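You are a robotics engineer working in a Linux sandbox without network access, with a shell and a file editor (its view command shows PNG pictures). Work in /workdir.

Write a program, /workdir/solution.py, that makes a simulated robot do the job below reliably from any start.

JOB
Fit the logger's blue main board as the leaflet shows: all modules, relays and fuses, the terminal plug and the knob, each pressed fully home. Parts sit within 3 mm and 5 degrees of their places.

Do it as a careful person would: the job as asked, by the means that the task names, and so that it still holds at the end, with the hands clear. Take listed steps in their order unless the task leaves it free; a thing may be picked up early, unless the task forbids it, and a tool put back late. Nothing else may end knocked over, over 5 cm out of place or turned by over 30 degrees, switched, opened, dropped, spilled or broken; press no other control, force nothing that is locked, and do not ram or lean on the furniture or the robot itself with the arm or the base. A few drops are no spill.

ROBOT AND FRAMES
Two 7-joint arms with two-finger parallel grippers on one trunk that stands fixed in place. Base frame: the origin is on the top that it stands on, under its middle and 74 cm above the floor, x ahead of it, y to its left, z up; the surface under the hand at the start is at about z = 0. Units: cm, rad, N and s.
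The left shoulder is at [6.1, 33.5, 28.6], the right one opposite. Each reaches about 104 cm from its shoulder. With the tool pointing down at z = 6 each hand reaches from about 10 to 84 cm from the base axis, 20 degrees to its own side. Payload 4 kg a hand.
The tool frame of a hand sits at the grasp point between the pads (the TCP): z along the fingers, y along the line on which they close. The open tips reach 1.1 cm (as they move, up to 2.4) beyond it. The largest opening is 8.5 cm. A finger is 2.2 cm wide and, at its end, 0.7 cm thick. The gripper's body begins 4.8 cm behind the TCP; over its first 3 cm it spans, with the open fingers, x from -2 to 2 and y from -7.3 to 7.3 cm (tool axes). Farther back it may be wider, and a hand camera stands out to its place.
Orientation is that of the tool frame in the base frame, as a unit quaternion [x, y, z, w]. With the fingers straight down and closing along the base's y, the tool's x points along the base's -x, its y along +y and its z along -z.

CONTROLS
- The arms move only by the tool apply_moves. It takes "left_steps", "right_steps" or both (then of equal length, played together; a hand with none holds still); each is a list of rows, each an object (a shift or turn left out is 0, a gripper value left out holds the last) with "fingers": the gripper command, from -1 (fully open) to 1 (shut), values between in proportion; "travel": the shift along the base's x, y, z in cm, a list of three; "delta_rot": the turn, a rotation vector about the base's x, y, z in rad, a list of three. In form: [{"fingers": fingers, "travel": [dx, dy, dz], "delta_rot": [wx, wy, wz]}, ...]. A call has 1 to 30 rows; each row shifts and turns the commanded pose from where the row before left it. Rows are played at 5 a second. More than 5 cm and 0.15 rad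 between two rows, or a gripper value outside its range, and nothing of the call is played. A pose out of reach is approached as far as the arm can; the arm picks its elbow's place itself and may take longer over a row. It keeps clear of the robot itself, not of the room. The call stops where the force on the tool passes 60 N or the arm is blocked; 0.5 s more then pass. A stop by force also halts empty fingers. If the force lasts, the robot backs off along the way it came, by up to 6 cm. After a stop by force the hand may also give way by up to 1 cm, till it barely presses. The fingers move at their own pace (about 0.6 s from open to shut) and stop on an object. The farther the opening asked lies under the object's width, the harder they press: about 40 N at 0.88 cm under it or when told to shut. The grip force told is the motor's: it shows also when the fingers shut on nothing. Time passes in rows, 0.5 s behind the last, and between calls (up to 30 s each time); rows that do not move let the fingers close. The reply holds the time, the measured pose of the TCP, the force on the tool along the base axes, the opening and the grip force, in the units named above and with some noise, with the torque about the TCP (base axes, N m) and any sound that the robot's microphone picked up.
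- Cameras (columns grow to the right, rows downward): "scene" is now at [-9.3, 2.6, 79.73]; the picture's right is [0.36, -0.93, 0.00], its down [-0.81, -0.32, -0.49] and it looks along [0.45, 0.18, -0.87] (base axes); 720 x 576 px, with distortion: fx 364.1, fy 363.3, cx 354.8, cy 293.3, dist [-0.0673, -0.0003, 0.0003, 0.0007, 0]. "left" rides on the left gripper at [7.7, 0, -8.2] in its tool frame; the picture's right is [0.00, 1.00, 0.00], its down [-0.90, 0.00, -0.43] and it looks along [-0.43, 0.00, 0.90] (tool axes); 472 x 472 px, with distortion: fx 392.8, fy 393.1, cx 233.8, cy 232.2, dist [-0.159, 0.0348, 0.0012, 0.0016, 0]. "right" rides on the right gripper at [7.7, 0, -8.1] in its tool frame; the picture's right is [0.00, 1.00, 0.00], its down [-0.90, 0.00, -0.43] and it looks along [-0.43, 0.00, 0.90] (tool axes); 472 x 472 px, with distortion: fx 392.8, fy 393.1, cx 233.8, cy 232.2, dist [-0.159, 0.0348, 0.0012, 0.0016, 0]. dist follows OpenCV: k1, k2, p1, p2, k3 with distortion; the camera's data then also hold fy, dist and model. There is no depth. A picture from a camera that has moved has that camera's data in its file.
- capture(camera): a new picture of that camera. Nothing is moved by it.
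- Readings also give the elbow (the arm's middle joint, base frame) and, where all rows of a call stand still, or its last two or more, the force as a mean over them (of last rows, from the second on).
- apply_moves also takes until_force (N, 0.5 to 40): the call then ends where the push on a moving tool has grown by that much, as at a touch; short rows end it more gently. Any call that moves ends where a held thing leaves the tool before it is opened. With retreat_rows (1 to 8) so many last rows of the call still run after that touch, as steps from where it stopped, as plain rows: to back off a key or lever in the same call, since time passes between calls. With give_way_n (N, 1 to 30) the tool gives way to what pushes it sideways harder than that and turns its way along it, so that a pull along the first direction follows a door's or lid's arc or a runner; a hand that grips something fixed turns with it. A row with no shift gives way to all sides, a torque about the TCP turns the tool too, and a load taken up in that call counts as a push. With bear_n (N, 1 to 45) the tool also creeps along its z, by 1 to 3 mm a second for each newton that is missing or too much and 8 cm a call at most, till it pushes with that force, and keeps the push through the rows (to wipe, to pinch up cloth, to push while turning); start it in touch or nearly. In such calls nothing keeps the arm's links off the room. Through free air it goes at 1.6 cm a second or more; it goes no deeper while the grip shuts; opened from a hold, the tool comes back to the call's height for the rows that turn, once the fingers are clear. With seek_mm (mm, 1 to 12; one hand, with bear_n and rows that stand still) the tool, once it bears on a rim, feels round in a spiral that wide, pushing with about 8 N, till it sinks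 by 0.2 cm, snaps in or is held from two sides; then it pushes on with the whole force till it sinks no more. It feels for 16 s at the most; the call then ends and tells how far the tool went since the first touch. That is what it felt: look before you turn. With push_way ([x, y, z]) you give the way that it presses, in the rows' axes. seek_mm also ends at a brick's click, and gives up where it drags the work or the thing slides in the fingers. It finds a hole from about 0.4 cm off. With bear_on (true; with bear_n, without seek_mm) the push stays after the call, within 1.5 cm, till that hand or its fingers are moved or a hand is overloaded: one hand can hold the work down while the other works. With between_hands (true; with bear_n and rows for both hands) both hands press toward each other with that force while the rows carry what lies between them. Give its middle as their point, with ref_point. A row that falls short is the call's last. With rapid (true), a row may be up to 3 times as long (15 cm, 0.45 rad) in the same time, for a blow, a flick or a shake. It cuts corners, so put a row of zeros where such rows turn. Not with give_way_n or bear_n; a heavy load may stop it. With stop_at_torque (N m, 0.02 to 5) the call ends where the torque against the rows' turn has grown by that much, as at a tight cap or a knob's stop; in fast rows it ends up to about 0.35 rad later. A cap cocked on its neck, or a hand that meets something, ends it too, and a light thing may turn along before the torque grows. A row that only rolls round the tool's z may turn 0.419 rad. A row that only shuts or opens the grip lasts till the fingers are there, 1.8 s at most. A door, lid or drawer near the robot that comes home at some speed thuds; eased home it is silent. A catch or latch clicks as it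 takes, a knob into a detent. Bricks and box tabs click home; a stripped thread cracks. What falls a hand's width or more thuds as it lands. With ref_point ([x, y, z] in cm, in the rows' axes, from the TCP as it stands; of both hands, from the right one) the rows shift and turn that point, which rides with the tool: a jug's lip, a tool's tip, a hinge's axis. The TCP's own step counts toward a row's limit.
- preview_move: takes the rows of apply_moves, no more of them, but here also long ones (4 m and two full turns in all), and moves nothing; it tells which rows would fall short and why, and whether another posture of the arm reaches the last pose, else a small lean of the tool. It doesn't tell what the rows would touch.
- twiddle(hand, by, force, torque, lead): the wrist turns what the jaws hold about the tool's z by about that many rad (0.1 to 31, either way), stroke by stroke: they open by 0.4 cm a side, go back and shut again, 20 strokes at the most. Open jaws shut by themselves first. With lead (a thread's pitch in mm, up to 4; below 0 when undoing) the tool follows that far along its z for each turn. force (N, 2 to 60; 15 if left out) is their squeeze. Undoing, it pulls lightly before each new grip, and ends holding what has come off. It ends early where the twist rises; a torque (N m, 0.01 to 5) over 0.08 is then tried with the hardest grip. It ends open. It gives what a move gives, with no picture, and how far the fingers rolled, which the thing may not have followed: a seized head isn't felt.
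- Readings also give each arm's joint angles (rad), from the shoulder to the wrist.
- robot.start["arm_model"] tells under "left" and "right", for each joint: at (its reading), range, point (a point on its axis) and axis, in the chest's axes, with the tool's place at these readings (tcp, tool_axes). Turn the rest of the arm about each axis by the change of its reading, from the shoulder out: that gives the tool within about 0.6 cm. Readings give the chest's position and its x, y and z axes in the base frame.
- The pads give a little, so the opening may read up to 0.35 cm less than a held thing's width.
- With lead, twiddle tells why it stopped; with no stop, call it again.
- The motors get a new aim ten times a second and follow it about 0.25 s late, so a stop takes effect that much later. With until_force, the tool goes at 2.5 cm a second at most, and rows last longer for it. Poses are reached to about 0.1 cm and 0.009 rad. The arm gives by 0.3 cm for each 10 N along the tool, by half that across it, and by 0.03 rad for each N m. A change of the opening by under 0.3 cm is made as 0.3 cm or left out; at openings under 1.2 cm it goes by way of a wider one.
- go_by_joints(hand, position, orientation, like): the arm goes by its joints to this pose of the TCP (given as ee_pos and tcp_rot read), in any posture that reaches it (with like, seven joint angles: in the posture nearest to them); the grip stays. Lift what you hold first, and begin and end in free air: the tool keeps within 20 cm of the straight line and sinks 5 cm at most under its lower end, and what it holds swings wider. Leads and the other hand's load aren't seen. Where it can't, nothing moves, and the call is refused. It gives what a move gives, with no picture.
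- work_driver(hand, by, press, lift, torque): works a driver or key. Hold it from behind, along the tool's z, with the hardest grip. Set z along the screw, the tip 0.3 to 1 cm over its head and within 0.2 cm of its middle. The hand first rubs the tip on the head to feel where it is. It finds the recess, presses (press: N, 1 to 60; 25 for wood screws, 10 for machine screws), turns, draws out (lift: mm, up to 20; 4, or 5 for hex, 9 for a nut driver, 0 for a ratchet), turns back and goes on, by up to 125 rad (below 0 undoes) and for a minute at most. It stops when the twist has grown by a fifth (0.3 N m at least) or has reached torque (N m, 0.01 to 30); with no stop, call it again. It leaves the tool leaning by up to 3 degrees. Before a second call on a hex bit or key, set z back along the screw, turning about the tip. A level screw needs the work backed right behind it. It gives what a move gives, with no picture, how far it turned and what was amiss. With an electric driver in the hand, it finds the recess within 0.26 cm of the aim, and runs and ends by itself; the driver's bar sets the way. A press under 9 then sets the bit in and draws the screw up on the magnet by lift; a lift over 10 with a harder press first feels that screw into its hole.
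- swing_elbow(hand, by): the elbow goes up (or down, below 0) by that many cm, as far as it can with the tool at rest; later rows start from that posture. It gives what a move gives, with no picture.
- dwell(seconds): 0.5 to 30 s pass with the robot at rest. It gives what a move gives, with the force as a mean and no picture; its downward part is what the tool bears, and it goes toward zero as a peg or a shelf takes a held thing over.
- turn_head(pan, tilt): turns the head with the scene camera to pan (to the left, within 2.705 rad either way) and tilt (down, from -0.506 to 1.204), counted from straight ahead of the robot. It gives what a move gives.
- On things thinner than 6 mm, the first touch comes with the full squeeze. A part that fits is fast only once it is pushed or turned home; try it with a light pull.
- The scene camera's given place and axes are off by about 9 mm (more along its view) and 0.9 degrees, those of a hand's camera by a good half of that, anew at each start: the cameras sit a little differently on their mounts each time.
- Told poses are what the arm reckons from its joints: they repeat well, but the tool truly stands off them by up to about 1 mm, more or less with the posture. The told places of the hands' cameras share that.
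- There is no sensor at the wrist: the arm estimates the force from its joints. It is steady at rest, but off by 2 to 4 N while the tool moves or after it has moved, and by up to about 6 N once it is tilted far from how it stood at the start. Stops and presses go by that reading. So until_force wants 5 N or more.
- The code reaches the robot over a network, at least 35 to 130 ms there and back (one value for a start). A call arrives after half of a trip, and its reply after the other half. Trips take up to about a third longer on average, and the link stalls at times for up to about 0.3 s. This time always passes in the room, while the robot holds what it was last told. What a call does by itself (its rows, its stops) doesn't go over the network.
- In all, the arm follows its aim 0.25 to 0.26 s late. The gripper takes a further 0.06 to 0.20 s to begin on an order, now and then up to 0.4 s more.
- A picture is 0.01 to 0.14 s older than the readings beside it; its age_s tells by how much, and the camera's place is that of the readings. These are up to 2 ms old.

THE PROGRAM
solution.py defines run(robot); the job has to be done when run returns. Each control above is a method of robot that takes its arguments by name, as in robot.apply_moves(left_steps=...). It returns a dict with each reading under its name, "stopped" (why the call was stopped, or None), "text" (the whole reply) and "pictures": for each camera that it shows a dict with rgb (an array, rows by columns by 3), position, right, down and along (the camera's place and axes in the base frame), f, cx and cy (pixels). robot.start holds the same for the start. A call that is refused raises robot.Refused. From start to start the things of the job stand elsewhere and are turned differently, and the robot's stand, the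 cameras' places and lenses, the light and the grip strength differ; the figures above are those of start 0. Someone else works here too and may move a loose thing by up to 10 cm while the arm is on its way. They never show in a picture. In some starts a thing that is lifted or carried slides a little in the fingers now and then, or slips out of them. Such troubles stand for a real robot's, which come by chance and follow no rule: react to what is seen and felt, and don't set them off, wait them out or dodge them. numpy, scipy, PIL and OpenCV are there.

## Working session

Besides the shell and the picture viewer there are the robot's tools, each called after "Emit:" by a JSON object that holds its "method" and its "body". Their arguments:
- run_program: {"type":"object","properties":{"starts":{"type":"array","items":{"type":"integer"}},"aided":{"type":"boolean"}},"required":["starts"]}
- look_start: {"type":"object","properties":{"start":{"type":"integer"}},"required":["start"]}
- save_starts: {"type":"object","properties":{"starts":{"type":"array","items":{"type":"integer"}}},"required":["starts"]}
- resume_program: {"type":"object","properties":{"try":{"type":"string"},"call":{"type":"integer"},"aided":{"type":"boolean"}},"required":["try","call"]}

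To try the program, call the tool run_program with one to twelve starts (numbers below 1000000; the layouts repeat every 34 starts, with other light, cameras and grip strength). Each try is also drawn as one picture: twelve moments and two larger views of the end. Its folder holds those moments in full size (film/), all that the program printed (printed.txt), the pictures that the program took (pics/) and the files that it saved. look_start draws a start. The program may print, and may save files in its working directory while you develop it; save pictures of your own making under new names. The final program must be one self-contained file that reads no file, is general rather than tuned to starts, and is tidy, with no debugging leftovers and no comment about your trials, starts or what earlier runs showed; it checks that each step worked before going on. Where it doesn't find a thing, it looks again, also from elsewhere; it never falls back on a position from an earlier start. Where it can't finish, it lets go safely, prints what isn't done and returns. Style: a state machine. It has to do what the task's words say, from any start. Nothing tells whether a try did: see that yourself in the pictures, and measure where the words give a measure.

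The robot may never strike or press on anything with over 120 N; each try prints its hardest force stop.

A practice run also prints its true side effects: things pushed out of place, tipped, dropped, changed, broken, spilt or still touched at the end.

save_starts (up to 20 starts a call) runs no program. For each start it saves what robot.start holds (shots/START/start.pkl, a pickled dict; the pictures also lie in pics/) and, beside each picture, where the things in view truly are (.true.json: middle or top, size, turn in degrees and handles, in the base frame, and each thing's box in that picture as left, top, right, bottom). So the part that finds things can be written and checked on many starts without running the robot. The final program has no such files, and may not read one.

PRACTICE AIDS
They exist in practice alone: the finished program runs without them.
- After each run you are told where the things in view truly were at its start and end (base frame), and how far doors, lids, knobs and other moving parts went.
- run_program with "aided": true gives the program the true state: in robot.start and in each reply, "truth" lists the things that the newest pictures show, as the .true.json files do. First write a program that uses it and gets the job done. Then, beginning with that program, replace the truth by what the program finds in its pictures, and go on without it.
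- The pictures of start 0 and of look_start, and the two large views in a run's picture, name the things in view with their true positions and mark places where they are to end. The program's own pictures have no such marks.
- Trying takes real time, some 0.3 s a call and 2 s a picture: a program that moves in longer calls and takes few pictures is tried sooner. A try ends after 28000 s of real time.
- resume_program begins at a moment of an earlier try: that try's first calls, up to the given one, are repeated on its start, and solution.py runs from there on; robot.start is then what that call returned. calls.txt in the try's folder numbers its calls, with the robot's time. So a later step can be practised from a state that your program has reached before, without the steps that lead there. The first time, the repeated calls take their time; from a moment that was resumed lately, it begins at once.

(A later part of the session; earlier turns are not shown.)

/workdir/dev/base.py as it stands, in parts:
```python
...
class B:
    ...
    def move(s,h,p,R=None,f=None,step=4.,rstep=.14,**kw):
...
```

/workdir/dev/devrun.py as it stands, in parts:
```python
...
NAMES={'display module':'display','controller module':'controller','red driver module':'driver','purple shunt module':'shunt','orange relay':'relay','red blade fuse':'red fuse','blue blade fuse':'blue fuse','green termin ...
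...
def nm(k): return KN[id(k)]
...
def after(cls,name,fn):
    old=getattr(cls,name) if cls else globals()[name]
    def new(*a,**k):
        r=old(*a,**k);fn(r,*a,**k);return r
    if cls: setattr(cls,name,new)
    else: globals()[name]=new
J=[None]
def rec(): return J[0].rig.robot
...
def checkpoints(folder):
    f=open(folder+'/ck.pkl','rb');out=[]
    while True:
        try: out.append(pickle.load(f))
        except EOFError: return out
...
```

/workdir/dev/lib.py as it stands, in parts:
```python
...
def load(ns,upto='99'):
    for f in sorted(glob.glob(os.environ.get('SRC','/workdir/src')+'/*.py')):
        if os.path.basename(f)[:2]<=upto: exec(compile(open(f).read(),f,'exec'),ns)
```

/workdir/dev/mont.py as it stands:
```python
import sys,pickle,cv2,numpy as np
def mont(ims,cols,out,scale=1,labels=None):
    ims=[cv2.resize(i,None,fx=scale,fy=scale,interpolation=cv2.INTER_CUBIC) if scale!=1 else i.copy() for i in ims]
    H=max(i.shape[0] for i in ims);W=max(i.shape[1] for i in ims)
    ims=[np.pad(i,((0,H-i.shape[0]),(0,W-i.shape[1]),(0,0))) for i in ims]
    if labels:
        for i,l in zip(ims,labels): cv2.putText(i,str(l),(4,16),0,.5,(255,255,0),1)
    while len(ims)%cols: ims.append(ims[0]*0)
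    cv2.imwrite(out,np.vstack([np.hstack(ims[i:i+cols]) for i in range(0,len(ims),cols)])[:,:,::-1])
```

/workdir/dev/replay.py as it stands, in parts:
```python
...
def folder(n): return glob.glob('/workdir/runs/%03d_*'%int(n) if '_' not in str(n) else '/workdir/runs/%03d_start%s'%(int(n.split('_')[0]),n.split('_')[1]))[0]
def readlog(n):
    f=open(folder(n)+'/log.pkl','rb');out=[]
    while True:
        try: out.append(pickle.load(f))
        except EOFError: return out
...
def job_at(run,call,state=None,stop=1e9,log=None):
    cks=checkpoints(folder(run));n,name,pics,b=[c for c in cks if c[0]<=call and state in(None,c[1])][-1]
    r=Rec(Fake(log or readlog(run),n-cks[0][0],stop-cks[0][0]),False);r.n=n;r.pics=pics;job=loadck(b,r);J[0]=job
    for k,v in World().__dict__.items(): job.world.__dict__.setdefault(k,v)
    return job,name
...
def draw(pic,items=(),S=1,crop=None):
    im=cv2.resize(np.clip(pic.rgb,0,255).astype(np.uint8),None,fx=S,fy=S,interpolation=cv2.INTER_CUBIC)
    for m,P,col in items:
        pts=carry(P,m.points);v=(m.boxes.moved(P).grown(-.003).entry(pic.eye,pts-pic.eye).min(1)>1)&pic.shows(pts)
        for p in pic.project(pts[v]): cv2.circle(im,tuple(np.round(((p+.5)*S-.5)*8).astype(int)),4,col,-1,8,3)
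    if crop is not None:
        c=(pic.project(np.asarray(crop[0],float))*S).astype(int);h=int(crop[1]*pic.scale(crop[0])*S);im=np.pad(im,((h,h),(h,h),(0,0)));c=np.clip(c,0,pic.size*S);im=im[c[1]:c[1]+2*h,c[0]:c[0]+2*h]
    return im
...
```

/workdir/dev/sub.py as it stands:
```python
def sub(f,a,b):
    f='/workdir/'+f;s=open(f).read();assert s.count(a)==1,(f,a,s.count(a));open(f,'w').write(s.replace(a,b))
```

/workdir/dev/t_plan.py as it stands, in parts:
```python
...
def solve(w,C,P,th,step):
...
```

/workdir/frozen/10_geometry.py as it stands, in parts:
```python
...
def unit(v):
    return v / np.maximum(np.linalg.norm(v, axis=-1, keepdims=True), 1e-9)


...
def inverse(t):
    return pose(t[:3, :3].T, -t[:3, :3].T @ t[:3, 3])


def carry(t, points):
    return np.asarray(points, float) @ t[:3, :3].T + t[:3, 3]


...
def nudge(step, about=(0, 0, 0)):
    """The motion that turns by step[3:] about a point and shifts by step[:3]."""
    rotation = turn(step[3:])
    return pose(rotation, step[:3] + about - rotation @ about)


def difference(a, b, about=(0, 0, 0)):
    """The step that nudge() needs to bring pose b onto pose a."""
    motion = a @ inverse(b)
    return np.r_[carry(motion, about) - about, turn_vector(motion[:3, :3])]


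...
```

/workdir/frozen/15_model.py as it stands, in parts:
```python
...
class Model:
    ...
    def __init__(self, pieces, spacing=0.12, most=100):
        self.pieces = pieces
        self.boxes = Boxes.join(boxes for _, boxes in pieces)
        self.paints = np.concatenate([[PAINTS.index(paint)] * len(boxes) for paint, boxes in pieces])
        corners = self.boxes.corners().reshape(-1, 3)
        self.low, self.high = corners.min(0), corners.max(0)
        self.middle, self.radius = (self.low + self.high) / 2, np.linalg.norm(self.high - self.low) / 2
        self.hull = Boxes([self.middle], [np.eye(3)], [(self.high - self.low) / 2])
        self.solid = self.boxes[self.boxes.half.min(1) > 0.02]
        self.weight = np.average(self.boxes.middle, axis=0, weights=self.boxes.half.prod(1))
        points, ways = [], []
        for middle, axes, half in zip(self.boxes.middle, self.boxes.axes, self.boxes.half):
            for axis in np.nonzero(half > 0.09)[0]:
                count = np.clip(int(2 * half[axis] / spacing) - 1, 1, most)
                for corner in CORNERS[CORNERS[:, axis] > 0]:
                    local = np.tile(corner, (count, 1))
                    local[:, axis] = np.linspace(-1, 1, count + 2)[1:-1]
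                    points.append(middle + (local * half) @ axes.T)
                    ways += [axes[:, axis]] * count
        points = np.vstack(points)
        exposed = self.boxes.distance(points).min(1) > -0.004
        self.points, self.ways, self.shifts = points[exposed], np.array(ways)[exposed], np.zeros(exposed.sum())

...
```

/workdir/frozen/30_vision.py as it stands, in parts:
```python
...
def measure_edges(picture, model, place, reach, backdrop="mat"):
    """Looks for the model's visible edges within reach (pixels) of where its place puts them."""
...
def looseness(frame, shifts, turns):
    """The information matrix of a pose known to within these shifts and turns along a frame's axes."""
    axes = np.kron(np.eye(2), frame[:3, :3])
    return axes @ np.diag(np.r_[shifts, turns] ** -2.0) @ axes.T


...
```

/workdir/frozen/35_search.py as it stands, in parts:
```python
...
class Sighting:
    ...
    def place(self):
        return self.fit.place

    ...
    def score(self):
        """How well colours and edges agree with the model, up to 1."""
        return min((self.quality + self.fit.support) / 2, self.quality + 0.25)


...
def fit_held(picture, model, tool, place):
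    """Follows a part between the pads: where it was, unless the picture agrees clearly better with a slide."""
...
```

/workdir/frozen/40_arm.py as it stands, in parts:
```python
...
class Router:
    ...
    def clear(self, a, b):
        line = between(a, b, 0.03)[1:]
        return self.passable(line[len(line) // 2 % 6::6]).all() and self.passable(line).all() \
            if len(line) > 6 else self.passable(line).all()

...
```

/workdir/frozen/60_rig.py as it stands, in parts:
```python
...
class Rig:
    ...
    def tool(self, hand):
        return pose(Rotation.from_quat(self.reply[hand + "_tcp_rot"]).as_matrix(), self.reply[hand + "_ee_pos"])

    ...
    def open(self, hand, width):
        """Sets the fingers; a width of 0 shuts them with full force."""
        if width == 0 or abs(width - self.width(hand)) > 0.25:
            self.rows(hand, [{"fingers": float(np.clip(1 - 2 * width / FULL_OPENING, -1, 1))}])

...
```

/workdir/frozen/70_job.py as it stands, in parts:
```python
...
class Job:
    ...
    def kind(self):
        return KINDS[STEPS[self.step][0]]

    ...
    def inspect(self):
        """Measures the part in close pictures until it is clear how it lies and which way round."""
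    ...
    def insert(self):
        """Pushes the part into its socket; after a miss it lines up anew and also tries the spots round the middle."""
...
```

View /workdir/viz/a.png

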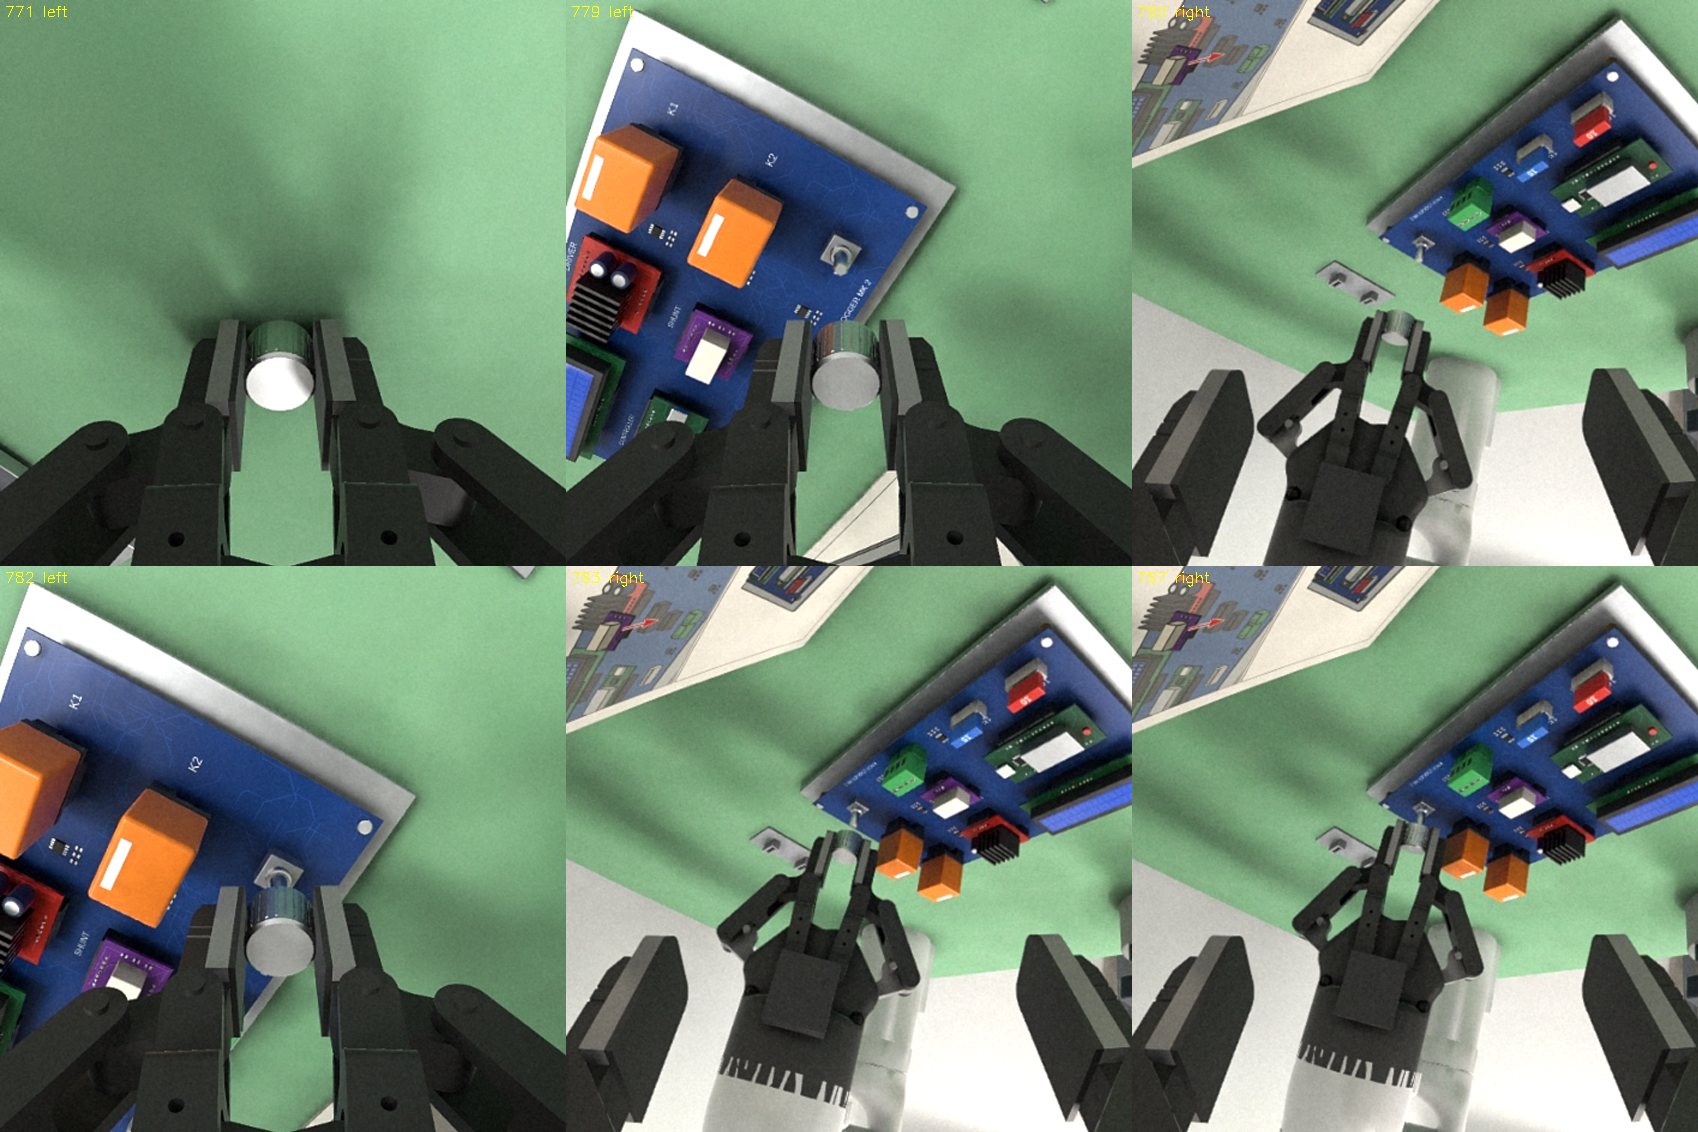

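```bash
cd /workdir && export OMP_NUM_THREADS=1 OPENBLAS_NUM_THREADS=1 && cat > dev/mk_stereo.py <<'X'
"""mk_stereo.py RUN..: collects the two-view cases of logged runs into dev/stereo_RUN.pkl"""
import sys,os;os.environ['SRC']='/workdir/frozen';sys.path.insert(0,'/workdir/dev')
from replay import *
import devrun
CASES=[];PREV=[None]
after(None,'fit_held',lambda r,p,m,tool,place:PREV.__setitem__(0,(place,r)))
def grab(r,pics,*a):
    j=J[0];h=j.mover.hold;tool=j.rig.tool(h.hand)
    T=[t for t in rec().truth if NAMES.get(t['name'])==nm(j.kind)]
    c=carry(r.place,j.kind.model.middle)
    t=min(T,key=lambda t:np.linalg.norm(t['centre']-c)) if T else None
    B=[t for t in rec().truth if NAMES.get(t['name'])=='board']
    ps=[]
    for p in pics:
        p=copy.copy(p);p.rgb=p.rgb.astype(np.float16);p.smooth=p.smooth.astype(np.float16);p.__dict__.pop('file',None);ps.append(p)
    CASES.append(dict(run=run,n=rec().n,kind=nm(j.kind),pics=ps,tool=tool,prev=PREV[0][0],mono=PREV[0][1].place,seen=h.model,truth=t,board=j.move.end.place@inverse(j.move.end.socket),tboard=B[0] if B else None,old=r.place))
after(None,'fit_watched',grab)
for run in sys.argv[1:]:
    log=readlog(run);cks=checkpoints(folder(run));CASES.clear();so=sys.stdout
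    for a,b in zip(cks,cks[1:]):
        if a[1] in('line_up','insert'):
            job,name=job_at(run,a[0],a[1],b[0],log);sys.stdout=open(os.devnull,'w')
            job.rig.robot.truth=next(o['truth'] for n,k,o in log[a[0]::-1] if isinstance(o,dict) and o.get('truth'))
            try: getattr(job,name)()
            except (Setback,Diverged): pass
            sys.stdout=so
    pickle.dump(CASES,open('/workdir/dev/stereo_%s.pkl'%run,'wb'));print(run,len(CASES))
X
time python3 dev/mk_stereo.py 22_1 22_31; cat dev/lib.py; python3 - <<'X'
import sys;sys.path.insert(0,'/workdir/dev')
from replay import *
C=pickle.load(open('/workdir/dev/stereo_22_1.pkl','rb'));print(C[0]['truth'],C[0]['tboard'])
X
```

```text
22_1 44
22_31 24
import glob,os
def load(ns,upto='99'):
    for f in sorted(glob.glob(os.environ.get('SRC','/workdir/src')+'/*.py')):
        if os.path.basename(f)[:2]<=upto: exec(compile(open(f).read(),f,'exec'),ns)
{'name': 'display module', 'centre': [22.4, -3.1, 8.9], 'size': [8.0, 3.6, 1.9], 'yaw': 93.0, 'tilt': 0, 'foot_top_z': [7.9, 9.8]} {'name': 'blue main board', 'centre': [25.8, 3.4, 2.1], 'size': [24.4, 15.4, 4.3], 'yaw': 93.0, 'tilt': 0, 'foot_top_z': [0.0, 4.3]}
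real	1m32.206s
user	1m27.227s
sys	0m4.608s
```

```bash
cd /workdir && export OMP_NUM_THREADS=1 OPENBLAS_NUM_THREADS=1 && cat > dev/t_stereo.py <<'X'
import sys,glob,pickle,time;sys.path.insert(0,'/workdir/dev')
import lib;lib.load(globals())
np.set_printoptions(precision=2,suppress=True,linewidth=220)
class U(pickle.Unpickler):
    def find_class(s,m,n): return globals()[n] if m=='devrun' else super().find_class(m,n)
C=[c for f in sorted(glob.glob('/workdir/dev/stereo_*.pkl')) for c in U(open(f,'rb')).load()]
for c in C:
    for p in c['pics']: p.rgb=p.rgb.astype(np.float32);p.smooth=p.smooth.astype(np.float32)
C=[c for c in C if c['truth'] and c['tboard'] and c['truth']['tilt']<30]
def err(c,P):
    m=KINDS[c['kind']].model;tb=np.array(c['tboard']['centre'])*(1,1,0)+(0,0,.08)
    d=carry(P,m.middle)-c['board'][:3,3]-(np.array(c['truth']['centre'])-tb)
    return np.r_[d,np.degrees(np.arccos(min(P[2,2],1)))-c['truth']['tilt']]
def slid(c,rng,size=1):
    m=KINDS[c['kind']].model;t=c['tool'];P=c['prev'];a=rng.uniform(0,6.3);r=rng.uniform(.2,.6)*size
    return nudge(np.r_[r*(t[:3,0]*np.cos(a)+t[:3,2]*np.sin(a)),t[:3,1]*rng.uniform(-.17,.17)*size],carry(P,m.middle))@P
def evaluate(fn,seeds=(None,0,1),show=.2,kinds=None):
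    E={}
    for i,c in enumerate(C):
        if kinds and c['kind'] not in kinds: continue
        for s in seeds:
            start=c['prev'] if s is None else slid(c,np.random.default_rng(1000*s+i))
            P,note=fn(c,start);e=err(c,P);E.setdefault((c['kind'].split()[-1],s is not None),[]).append(e)
            if np.linalg.norm(e[:2])>show or abs(e[3])>5: print('  ',c['run'],c['n'],c['kind'],s,e,note)
    for k,e in sorted(E.items()):
        e=np.array(e);h=np.linalg.norm(e[:,:2],axis=1);print(k,len(e),'xy med %.2f max %.2f  z %.2f max %.2f tilt med %.1f max %.1f'%(np.median(h),h.max(),np.median(e[:,2]),abs(e[:,2]).max(),np.median(abs(e[:,3])),abs(e[:,3]).max()))
def mono(c,start):
    f=fit_held(c['pics'][0],c['seen'],c['tool'],start);return f.place,'%.2f'%f.support
X
cat > /tmp/t.py <<'X'
exec(open('/workdir/dev/t_stereo.py').read())
t=time.time();evaluate(mono);print(time.time()-t)
X
python3 /tmp/t.py
```

```text
   22_1 201 controller 1 [-0.04  0.06 -0.46  9.57] 0.69
   22_1 371 shunt 0 [ 0.04 -0.07 -0.07  7.02] 0.92
   22_1 371 shunt 1 [ 0.03 -0.08 -0.07  7.46] 0.92
   22_1 379 shunt 0 [ 0.08 -0.2   0.15  0.77] 0.83
   22_1 435 relay 0 [ 0.21  0.03 -0.13  3.28] 0.93
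   22_1 435 relay 1 [ 0.21  0.03 -0.13  3.27] 0.93
   22_1 585 red fuse 1 [ 0.28  0.06 -0.14  1.27] 0.84
   22_1 588 red fuse 0 [-0.34 -0.05  0.17 -0.34] 0.95
   22_1 588 red fuse 1 [-0.26 -0.05  0.15  2.25] 1.00
   22_1 666 blue fuse 0 [ 0.25 -0.04 -0.09  3.1 ] 1.00
   22_1 783 knob 1 [ 0.2  -0.27 -0.65  2.47] 0.67
   22_1 787 knob None [  0.18  -0.37  -0.65 -12.72] 0.11
   22_1 787 knob 0 [  0.35  -0.52  -0.95 -11.82] 0.20
   22_1 787 knob 1 [  0.3   -0.49  -0.9  -10.21] 0.22
   22_1 984 knob None [-0.35 -0.18 -0.02 10.51] 0.59
   22_1 984 knob 1 [-0.4  -0.16  0.37  6.56] 0.24
   22_1 987 knob None [-0.65 -0.26  0.36 -0.67] 0.26
   22_1 987 knob 0 [-0.36 -0.18  0.35  7.62] 0.24
   22_1 987 knob 1 [-0.84 -0.35 -0.03  5.14] 0.40
   22_31 308 relay None [ 0.05  0.13 -0.07  5.36] 0.85
   22_31 404 relay 0 [0.07 0.29 0.55 0.78] 0.84
   22_31 495 red fuse 0 [-0.14 -0.28 -0.08 -0.4 ] 0.83
   22_31 495 red fuse 1 [-0.15 -0.3  -0.08 -0.46] 0.82
   22_31 498 red fuse 0 [-0.1  -0.24  0.01 -1.24] 0.84
   22_31 542 blue fuse 0 [-0.07 -0.3  -0.13  6.7 ] 0.93
   22_31 586 plug None [ 0.1   0.23 -0.05  0.2 ] 0.66
   22_31 589 plug 0 [ 0.16  0.16 -0.11  0.56] 0.71
('controller', False) 6 xy med 0.08 max 0.12  z -0.06 max 0.12 tilt med 0.3 max 0.3
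('controller', True) 12 xy med 0.07 max 0.13  z -0.06 max 0.46 tilt med 0.4 max 9.6
('display', False) 4 xy med 0.05 max 0.06  z -0.13 max 0.19 tilt med 0.5 max 1.1
('display', True) 8 xy med 0.05 max 0.06  z -0.13 max 0.19 tilt med 0.6 max 1.1
('driver', False) 6 xy med 0.12 max 0.16  z -0.04 max 0.11 tilt med 0.3 max 0.7
('driver', True) 12 xy med 0.12 max 0.15  z -0.05 max 0.09 tilt med 0.3 max 0.6
('fuse', False) 8 xy med 0.07 max 0.16  z 0.04 max 0.08 tilt med 0.8 max 4.5
('fuse', True) 16 xy med 0.22 max 0.34  z 0.01 max 0.17 tilt med 1.1 max 6.7
('knob', False) 7 xy med 0.14 max 0.70  z -0.01 max 0.65 tilt med 0.6 max 12.7
('knob', True) 14 xy med 0.16 max 0.91  z -0.01 max 0.95 tilt med 0.6 max 11.8
('plug', False) 4 xy med 0.16 max 0.25  z -0.06 max 0.07 tilt med 0.5 max 1.0
('plug', True) 8 xy med 0.17 max 0.23  z -0.06 max 0.11 tilt med 0.5 max 1.0
('relay', False) 10 xy med 0.07 max 0.17  z -0.03 max 0.13 tilt med 0.5 max 5.4
('relay', True) 20 xy med 0.05 max 0.30  z -0.08 max 0.55 tilt med 0.5 max 3.3
('shunt', False) 6 xy med 0.04 max 0.07  z -0.05 max 0.06 tilt med 0.3 max 0.6
('shunt', True) 12 xy med 0.06 max 0.21  z -0.04 max 0.15 tilt med 0.4 max 7.5
24.764307498931885
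```

```bash
cd /workdir && export OMP_NUM_THREADS=1 OPENBLAS_NUM_THREADS=1 && cat >> dev/t_stereo.py <<'X'
def fit_multi(pictures, models, place, prior, reaches, anchor=None, ws=(1,1)):
    anchor = place if anchor is None else anchor
    for reach in reaches:
        middle = carry(place, models[0].middle)
        found = [measure_edges(picture, model, place, reach, None) for picture,model in zip(pictures,models)]
        points, slope, offset, weight = (np.concatenate([getattr(edges, name) for edges in found]) for name in ("points", "slope", "offset", "weight"))
        which=np.concatenate([np.full(len(e.offset),k) for k,e in enumerate(found)]).astype(int);W=np.array(ws)[which]
        rows = np.c_[slope, np.cross(points - middle, slope)]
        strayed, step = difference(place, anchor, middle), np.zeros(6)
        for width in reach * np.array([1.0, 0.6, 0.35, 0.25, 0.25]):
            trust = W*weight / (1 + ((offset - rows @ step) / width) ** 2) ** 2
            information = rows.T @ (rows * trust[:, None])
            step = np.linalg.solve(information + prior, rows.T @ (offset * trust) - prior @ strayed)
        place = nudge(step, middle) @ place
    on_edge = (np.abs(offset - rows @ step) < 0.8) & (weight > 0.1)
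    f=Fit(place, information, on_edge.sum() / max(len(on_edge), 1), int(on_edge.sum()))
    f.sups=np.array([on_edge[which==k].sum()/max((which==k).sum(),1) for k in range(len(pictures))]);f.ns=np.array([(which==k).sum() for k in range(len(pictures))])
    return f
X
cat > /tmp/t.py <<'X'
exec(open('/workdir/dev/t_stereo.py').read())
# all candidates of a joint fit, for offline choice of the score
OUT=[]
for i,c in enumerate(C):
  if c['n'] in (787,984,987) and c['run']=='22_1': continue
  for s in (None,0,1):
    start=c['prev'] if s is None else slid(c,np.random.default_rng(1000*s+i))
    m=KINDS[c['kind']].model;tool=c['tool'];mo=fit_held(c['pics'][0],c['seen'],tool,start)
    place=mo.place if mo.support>.4 else start
    prior=looseness(tool,(.2,.1,.2),(.01,.07,.01));middle=carry(place,m.middle);along=unit(middle-c['pics'][0].eye)
    cands=[]
    for shift in (0,-.3,.3,-.6,.6):
        for swing in (0,-.17,.17):
            st=nudge(np.r_[along*shift,tool[:3,1]*swing],middle)@place
            f=fit_multi(c['pics'],[c['seen'],m],st,prior,(5,3,2,2))
            d=difference(f.place,start,carry(start,m.middle))
            cands.append((err(c,f.place),f.sups,f.ns,np.linalg.norm(d[:3]),np.linalg.norm(d[3:])))
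    OUT.append((c['run'],c['n'],c['kind'],s,mo.support,err(c,mo.place),cands))
pickle.dump(OUT,open('/tmp/cands.pkl','wb'))
X
time python3 /tmp/t.py
cat > /tmp/u.py <<'X'
import pickle,numpy as np
np.set_printoptions(precision=2,suppress=True,linewidth=220)
O=pickle.load(open('/tmp/cands.pkl','rb'))
def bad(e): return np.linalg.norm(e[:2])>.2 or abs(e[3])>4.5 or abs(e[2])>.3
def ev(name,score,show=False):
    E=[]
    for run,n,k,s,ms,me,c in O:
        b=max(range(len(c)),key=lambda i:score(i,*c[i][1:]));e=c[b][0];E.append(e)
        if show and bad(e):
            g=min(c,key=lambda x:np.linalg.norm(x[0][:3])+abs(x[0][3])/30);print('  ',run,n,k,s,'%.2f'%ms,e,c[b][1:3],'best',*g[:3])
    E=np.array(E);print(name,sum(map(bad,E)),'of',len(E),'xy med %.3f mean %.3f tilt %.2f'%(np.median(np.linalg.norm(E[:,:2],axis=1)),np.linalg.norm(E[:,:2],axis=1).mean(),abs(E[:,3]).mean()))
print('mono',sum(bad(o[5]) for o in O))
ev('first',lambda i,s,n,d,a:-i)
ev('count',lambda i,s,n,d,a:s@n)
ev('support',lambda i,s,n,d,a:s@n/n.sum())
ev('sum',lambda i,s,n,d,a:s.sum(),True)
ev('llr',lambda i,s,n,d,a:(s-.5)@n)
ev('llr6',lambda i,s,n,d,a:(s-.6)@n)
ev('sum-d',lambda i,s,n,d,a:s.sum()-.15*d-.3*a)
ev('sum+first',lambda i,s,n,d,a:s.sum()+.05*(i==0))
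X
python3 /tmp/u.py
```

```text
mono 21
first 13 of 144 xy med 0.076 mean 0.089 tilt 0.92
count 15 of 144 xy med 0.078 mean 0.092 tilt 1.12
support 4 of 144 xy med 0.077 mean 0.086 tilt 0.88
   22_1 435 relay 0 0.93 [ 0.2   0.13 -0.03  3.41] (array([0.84, 0.68]), array([148, 260])) best [ 0.11  0.11 -0.    2.21] [0.55 0.89] [149 257]
   22_1 435 relay 1 0.93 [ 0.2   0.13 -0.03  3.41] (array([0.84, 0.69]), array([148, 260])) best [ 0.11  0.11 -0.    2.2 ] [0.55 0.88] [149 257]
   22_1 783 knob 0 0.67 [-0.19  0.3   0.57 -1.61] (array([0.48, 0.88]), array([44, 16])) best [ 0.02 -0.01 -0.08  0.54] [0.69 0.55] [49 66]
   22_31 495 red fuse None 0.72 [0.14 0.73 0.14 8.66] (array([0.79, 1.  ]), array([72,  6])) best [-0.08 -0.04 -0.02 -0.23] [0.69 0.72] [94 67]
   22_31 495 red fuse 1 0.82 [-0.08 -0.06 -0.04  4.6 ] (array([0.71, 0.79]), array([94, 70])) best [-0.08 -0.04 -0.02 -0.47] [0.73 0.72] [94 68]
   22_31 539 blue fuse None 0.83 [-0.04  0.14  0.05 11.04] (array([0.83, 0.6 ]), array([86, 57])) best [-0.09 -0.05  0.03  2.18] [0.66 0.65] [88 75]
sum 6 of 144 xy med 0.075 mean 0.088 tilt 0.87
llr 4 of 144 xy med 0.075 mean 0.081 tilt 0.87
llr6 4 of 144 xy med 0.075 mean 0.081 tilt 0.87
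sum-d 6 of 144 xy med 0.074 mean 0.088 tilt 0.83
sum+first 6 of 144 xy med 0.073 mean 0.087 tilt 0.83
real	1m53.561s
user	1m52.581s
sys	0m0.774s
```

```bash
cd /workdir && cat >> /tmp/u.py <<'X'
print()
ev('llr6',lambda i,s,n,d,a:(s-.6)@n,True)
ev('llr6 side2',lambda i,s,n,d,a:(s-.6)@(n*[1,2]),True)
ev('llr6 side2 prior',lambda i,s,n,d,a:(s-.6)@(n*[1,2])-10*d-40*a,True)
ev('llr side only',lambda i,s,n,d,a:(s-.55)@(n*[.2,1])-5*d-20*a,True)
print(sorted([(round(float(max(c,key=lambda x:(x[1]-.6)@x[2])[1]@max(c,key=lambda x:(x[1]-.6)@x[2])[2]/max(c,key=lambda x:(x[1]-.6)@x[2])[2].sum()),2),k) for run,n,k,s,ms,me,c in O])[:12])
X
python3 /tmp/u.py | sed -n '/^$/,$p'
```

```text
   22_31 495 red fuse None 0.72 [-0.08 -0.07 -0.04  4.78] (array([0.71, 0.79]), array([94, 70])) best [-0.08 -0.04 -0.02 -0.23] [0.69 0.72] [94 67]
   22_31 495 red fuse 1 0.82 [-0.08 -0.06 -0.04  4.6 ] (array([0.71, 0.79]), array([94, 70])) best [-0.08 -0.04 -0.02 -0.47] [0.73 0.72] [94 68]
   22_31 539 blue fuse None 0.83 [-0.04  0.14  0.05 11.04] (array([0.83, 0.6 ]), array([86, 57])) best [-0.09 -0.05  0.03  2.18] [0.66 0.65] [88 75]
   22_31 634 knob 1 0.88 [ 0.02 -0.07 -0.14 10.09] (array([0.45, 0.97]), array([ 53, 213])) best [-0.02  0.08 -0.03  0.72] [0.77 0.95] [39 92]
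llr6 4 of 144 xy med 0.075 mean 0.081 tilt 0.87
   22_31 495 red fuse None 0.72 [-0.08 -0.07 -0.04  4.78] (array([0.71, 0.79]), array([94, 70])) best [-0.08 -0.04 -0.02 -0.23] [0.69 0.72] [94 67]
   22_31 495 red fuse 1 0.82 [-0.08 -0.06 -0.04  4.6 ] (array([0.71, 0.79]), array([94, 70])) best [-0.08 -0.04 -0.02 -0.47] [0.73 0.72] [94 68]
   22_31 539 blue fuse None 0.83 [-0.04  0.14  0.05 11.04] (array([0.83, 0.6 ]), array([86, 57])) best [-0.09 -0.05  0.03  2.18] [0.66 0.65] [88 75]
   22_31 634 knob 1 0.88 [ 0.02 -0.07 -0.14 10.09] (array([0.45, 0.97]), array([ 53, 213])) best [-0.02  0.08 -0.03  0.72] [0.77 0.95] [39 92]
llr6 side2 4 of 144 xy med 0.077 mean 0.082 tilt 0.87
   22_31 495 red fuse None 0.72 [-0.08 -0.07 -0.04  4.78] (array([0.71, 0.79]), array([94, 70])) best [-0.08 -0.04 -0.02 -0.23] [0.69 0.72] [94 67]
   22_31 495 red fuse 1 0.82 [-0.08 -0.06 -0.04  4.6 ] (array([0.71, 0.79]), array([94, 70])) best [-0.08 -0.04 -0.02 -0.47] [0.73 0.72] [94 68]
   22_31 634 knob 1 0.88 [ 0.02 -0.07 -0.14 10.09] (array([0.45, 0.97]), array([ 53, 213])) best [-0.02  0.08 -0.03  0.72] [0.77 0.95] [39 92]
llr6 side2 prior 3 of 144 xy med 0.077 mean 0.082 tilt 0.81
   22_31 495 red fuse None 0.72 [-0.08 -0.07 -0.04  4.78] (array([0.71, 0.79]), array([94, 70])) best [-0.08 -0.04 -0.02 -0.23] [0.69 0.72] [94 67]
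   22_31 495 red fuse 1 0.82 [-0.08 -0.06 -0.04  4.6 ] (array([0.71, 0.79]), array([94, 70])) best [-0.08 -0.04 -0.02 -0.47] [0.73 0.72] [94 68]
   22_31 634 knob 1 0.88 [ 0.02 -0.07 -0.14 10.09] (array([0.45, 0.97]), array([ 53, 213])) best [-0.02  0.08 -0.03  0.72] [0.77 0.95] [39 92]
llr side only 3 of 144 xy med 0.077 mean 0.083 tilt 0.91
[(0.63, 'controller'), (0.67, 'relay'), (0.69, 'knob'), (0.7, 'blue fuse'), (0.7, 'blue fuse'), (0.7, 'driver'), (0.71, 'driver'), (0.71, 'driver'), (0.71, 'knob'), (0.72, 'plug'), (0.72, 'plug'), (0.72, 'plug')]
```

```bash
cd /workdir && export OMP_NUM_THREADS=1 OPENBLAS_NUM_THREADS=1 && python3 - <<'X'
import sys;sys.path.insert(0,'/workdir/dev')
from sub import sub
sub('src/15_model.py','''        points, ways = [], []
        for middle, axes, half in zip(self.boxes.middle, self.boxes.axes, self.boxes.half):
            for axis in np.nonzero(half > 0.09)[0]:
''','''        points, ways, slats = [], [], [len(boxes) > 1 for _, boxes in pieces for _ in range(len(boxes))]
        for middle, axes, half, slat in zip(self.boxes.middle, self.boxes.axes, self.boxes.half, slats):
            for axis in np.nonzero(half * (not slat, 1, 1) > 0.09)[0]:
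''')
X
cat > /tmp/t.py <<'X'
import sys;sys.path.insert(0,'/workdir/dev')
from replay import *
log=readlog('22_1');cks=checkpoints(folder('22_1'))
ims=[]
def cap(r,w,part,pics):
    for p in pics[-2:]: ims.append(draw(p,[(part.kind.model,r[0].place,(255,0,0))],3,(part.middle,2.2)))
after(World,'measure',cap)
for a,b in zip(cks,cks[1:]):
    if a[1]=='inspect' and a[0]>745 :
        job,name=job_at('22_1',a[0],a[1],b[0],log)
        try: job.inspect()
        except (Setback,Diverged) as e: print(e)
mont([cv2.resize(i,(300,300)) for i in ims[:24]],6,'/workdir/viz/a.png',1)
X
python3 /tmp/t.py | grep measure | cut -c1-150
```

```text
   measure knob (22.45 -19.56 -0.18 y-77.7 t1.6) g16.6 q0.65 s0.64 n234 sc0.64 lead 15.19 TRUE d[ 0.06 -0.14 -0.24] y-155 t0 pic 760
   measure knob (41.29 23.72 -0.10 y-64.0 t10.6) g16.7 q0.64 s0.44 n189 sc0.54 lead 12.53 TRUE d[ 0.11 -0.01 -0.27] y106 t90 pic 809
   measure knob (41.37 23.59 -0.18 y146.1 t10.0) g16.8 q0.64 s0.42 n195 sc0.53 lead 12.96 TRUE d[ 0.09 -0.03 -0.36] y106 t90 pic 831
   measure knob (41.49 23.63 -0.12 y23.9 t10.8) g16.8 q0.64 s0.47 n205 sc0.55 lead 12.81 TRUE d[ 0.08  0.02 -0.3 ] y106 t90 pic 853
   measure knob (41.50 23.08 0.21 y-4.1 t10.4) g12.5 q0.55 s0.38 n127 sc0.47 lead 11.51 TRUE d[-0.15  0.05  0.03] y89 t90 pic 884
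   measure knob (40.00 21.92 -0.18 y-104.5 t3.2) g16.5 q0.65 s0.65 n220 sc0.65 lead 15.29 TRUE d[ 0.04 -0.11 -0.25] y134 t0 pic 965
   measure knob (41.90 24.12 -0.21 y88.2 t6.6) g16.9 q0.64 s0.43 n185 sc0.54 lead 13.92 TRUE d[ 0.11 -0.12 -0.38] y-49 t90 pic 1032
   measure knob (41.00 22.75 0.05 y-5.1 t3.8) g14.9 q0.58 s0.48 n209 sc0.53 lead 12.70 TRUE d[ 0.16 -0.11 -0.12] y21 t90 pic 1084
   measure knob (41.19 22.85 -0.00 y116.8 t9.6) g15.1 q0.57 s0.39 n166 sc0.48 lead 12.34 TRUE d[ 0.15 -0.15 -0.18] y21 t90 pic 1108
   measure knob (41.21 22.95 -0.06 y155.2 t23.5) g15.4 q0.56 s0.47 n187 sc0.51 lead 11.57 TRUE d[ 0.2  -0.09 -0.29] y-3 t90 pic 1131
   measure knob (41.38 22.64 0.01 y69.7 t22.4) g15.3 q0.56 s0.42 n183 sc0.49 lead 11.64 TRUE d[ 0.16 -0.27 -0.21] y9 t90 pic 1157
```

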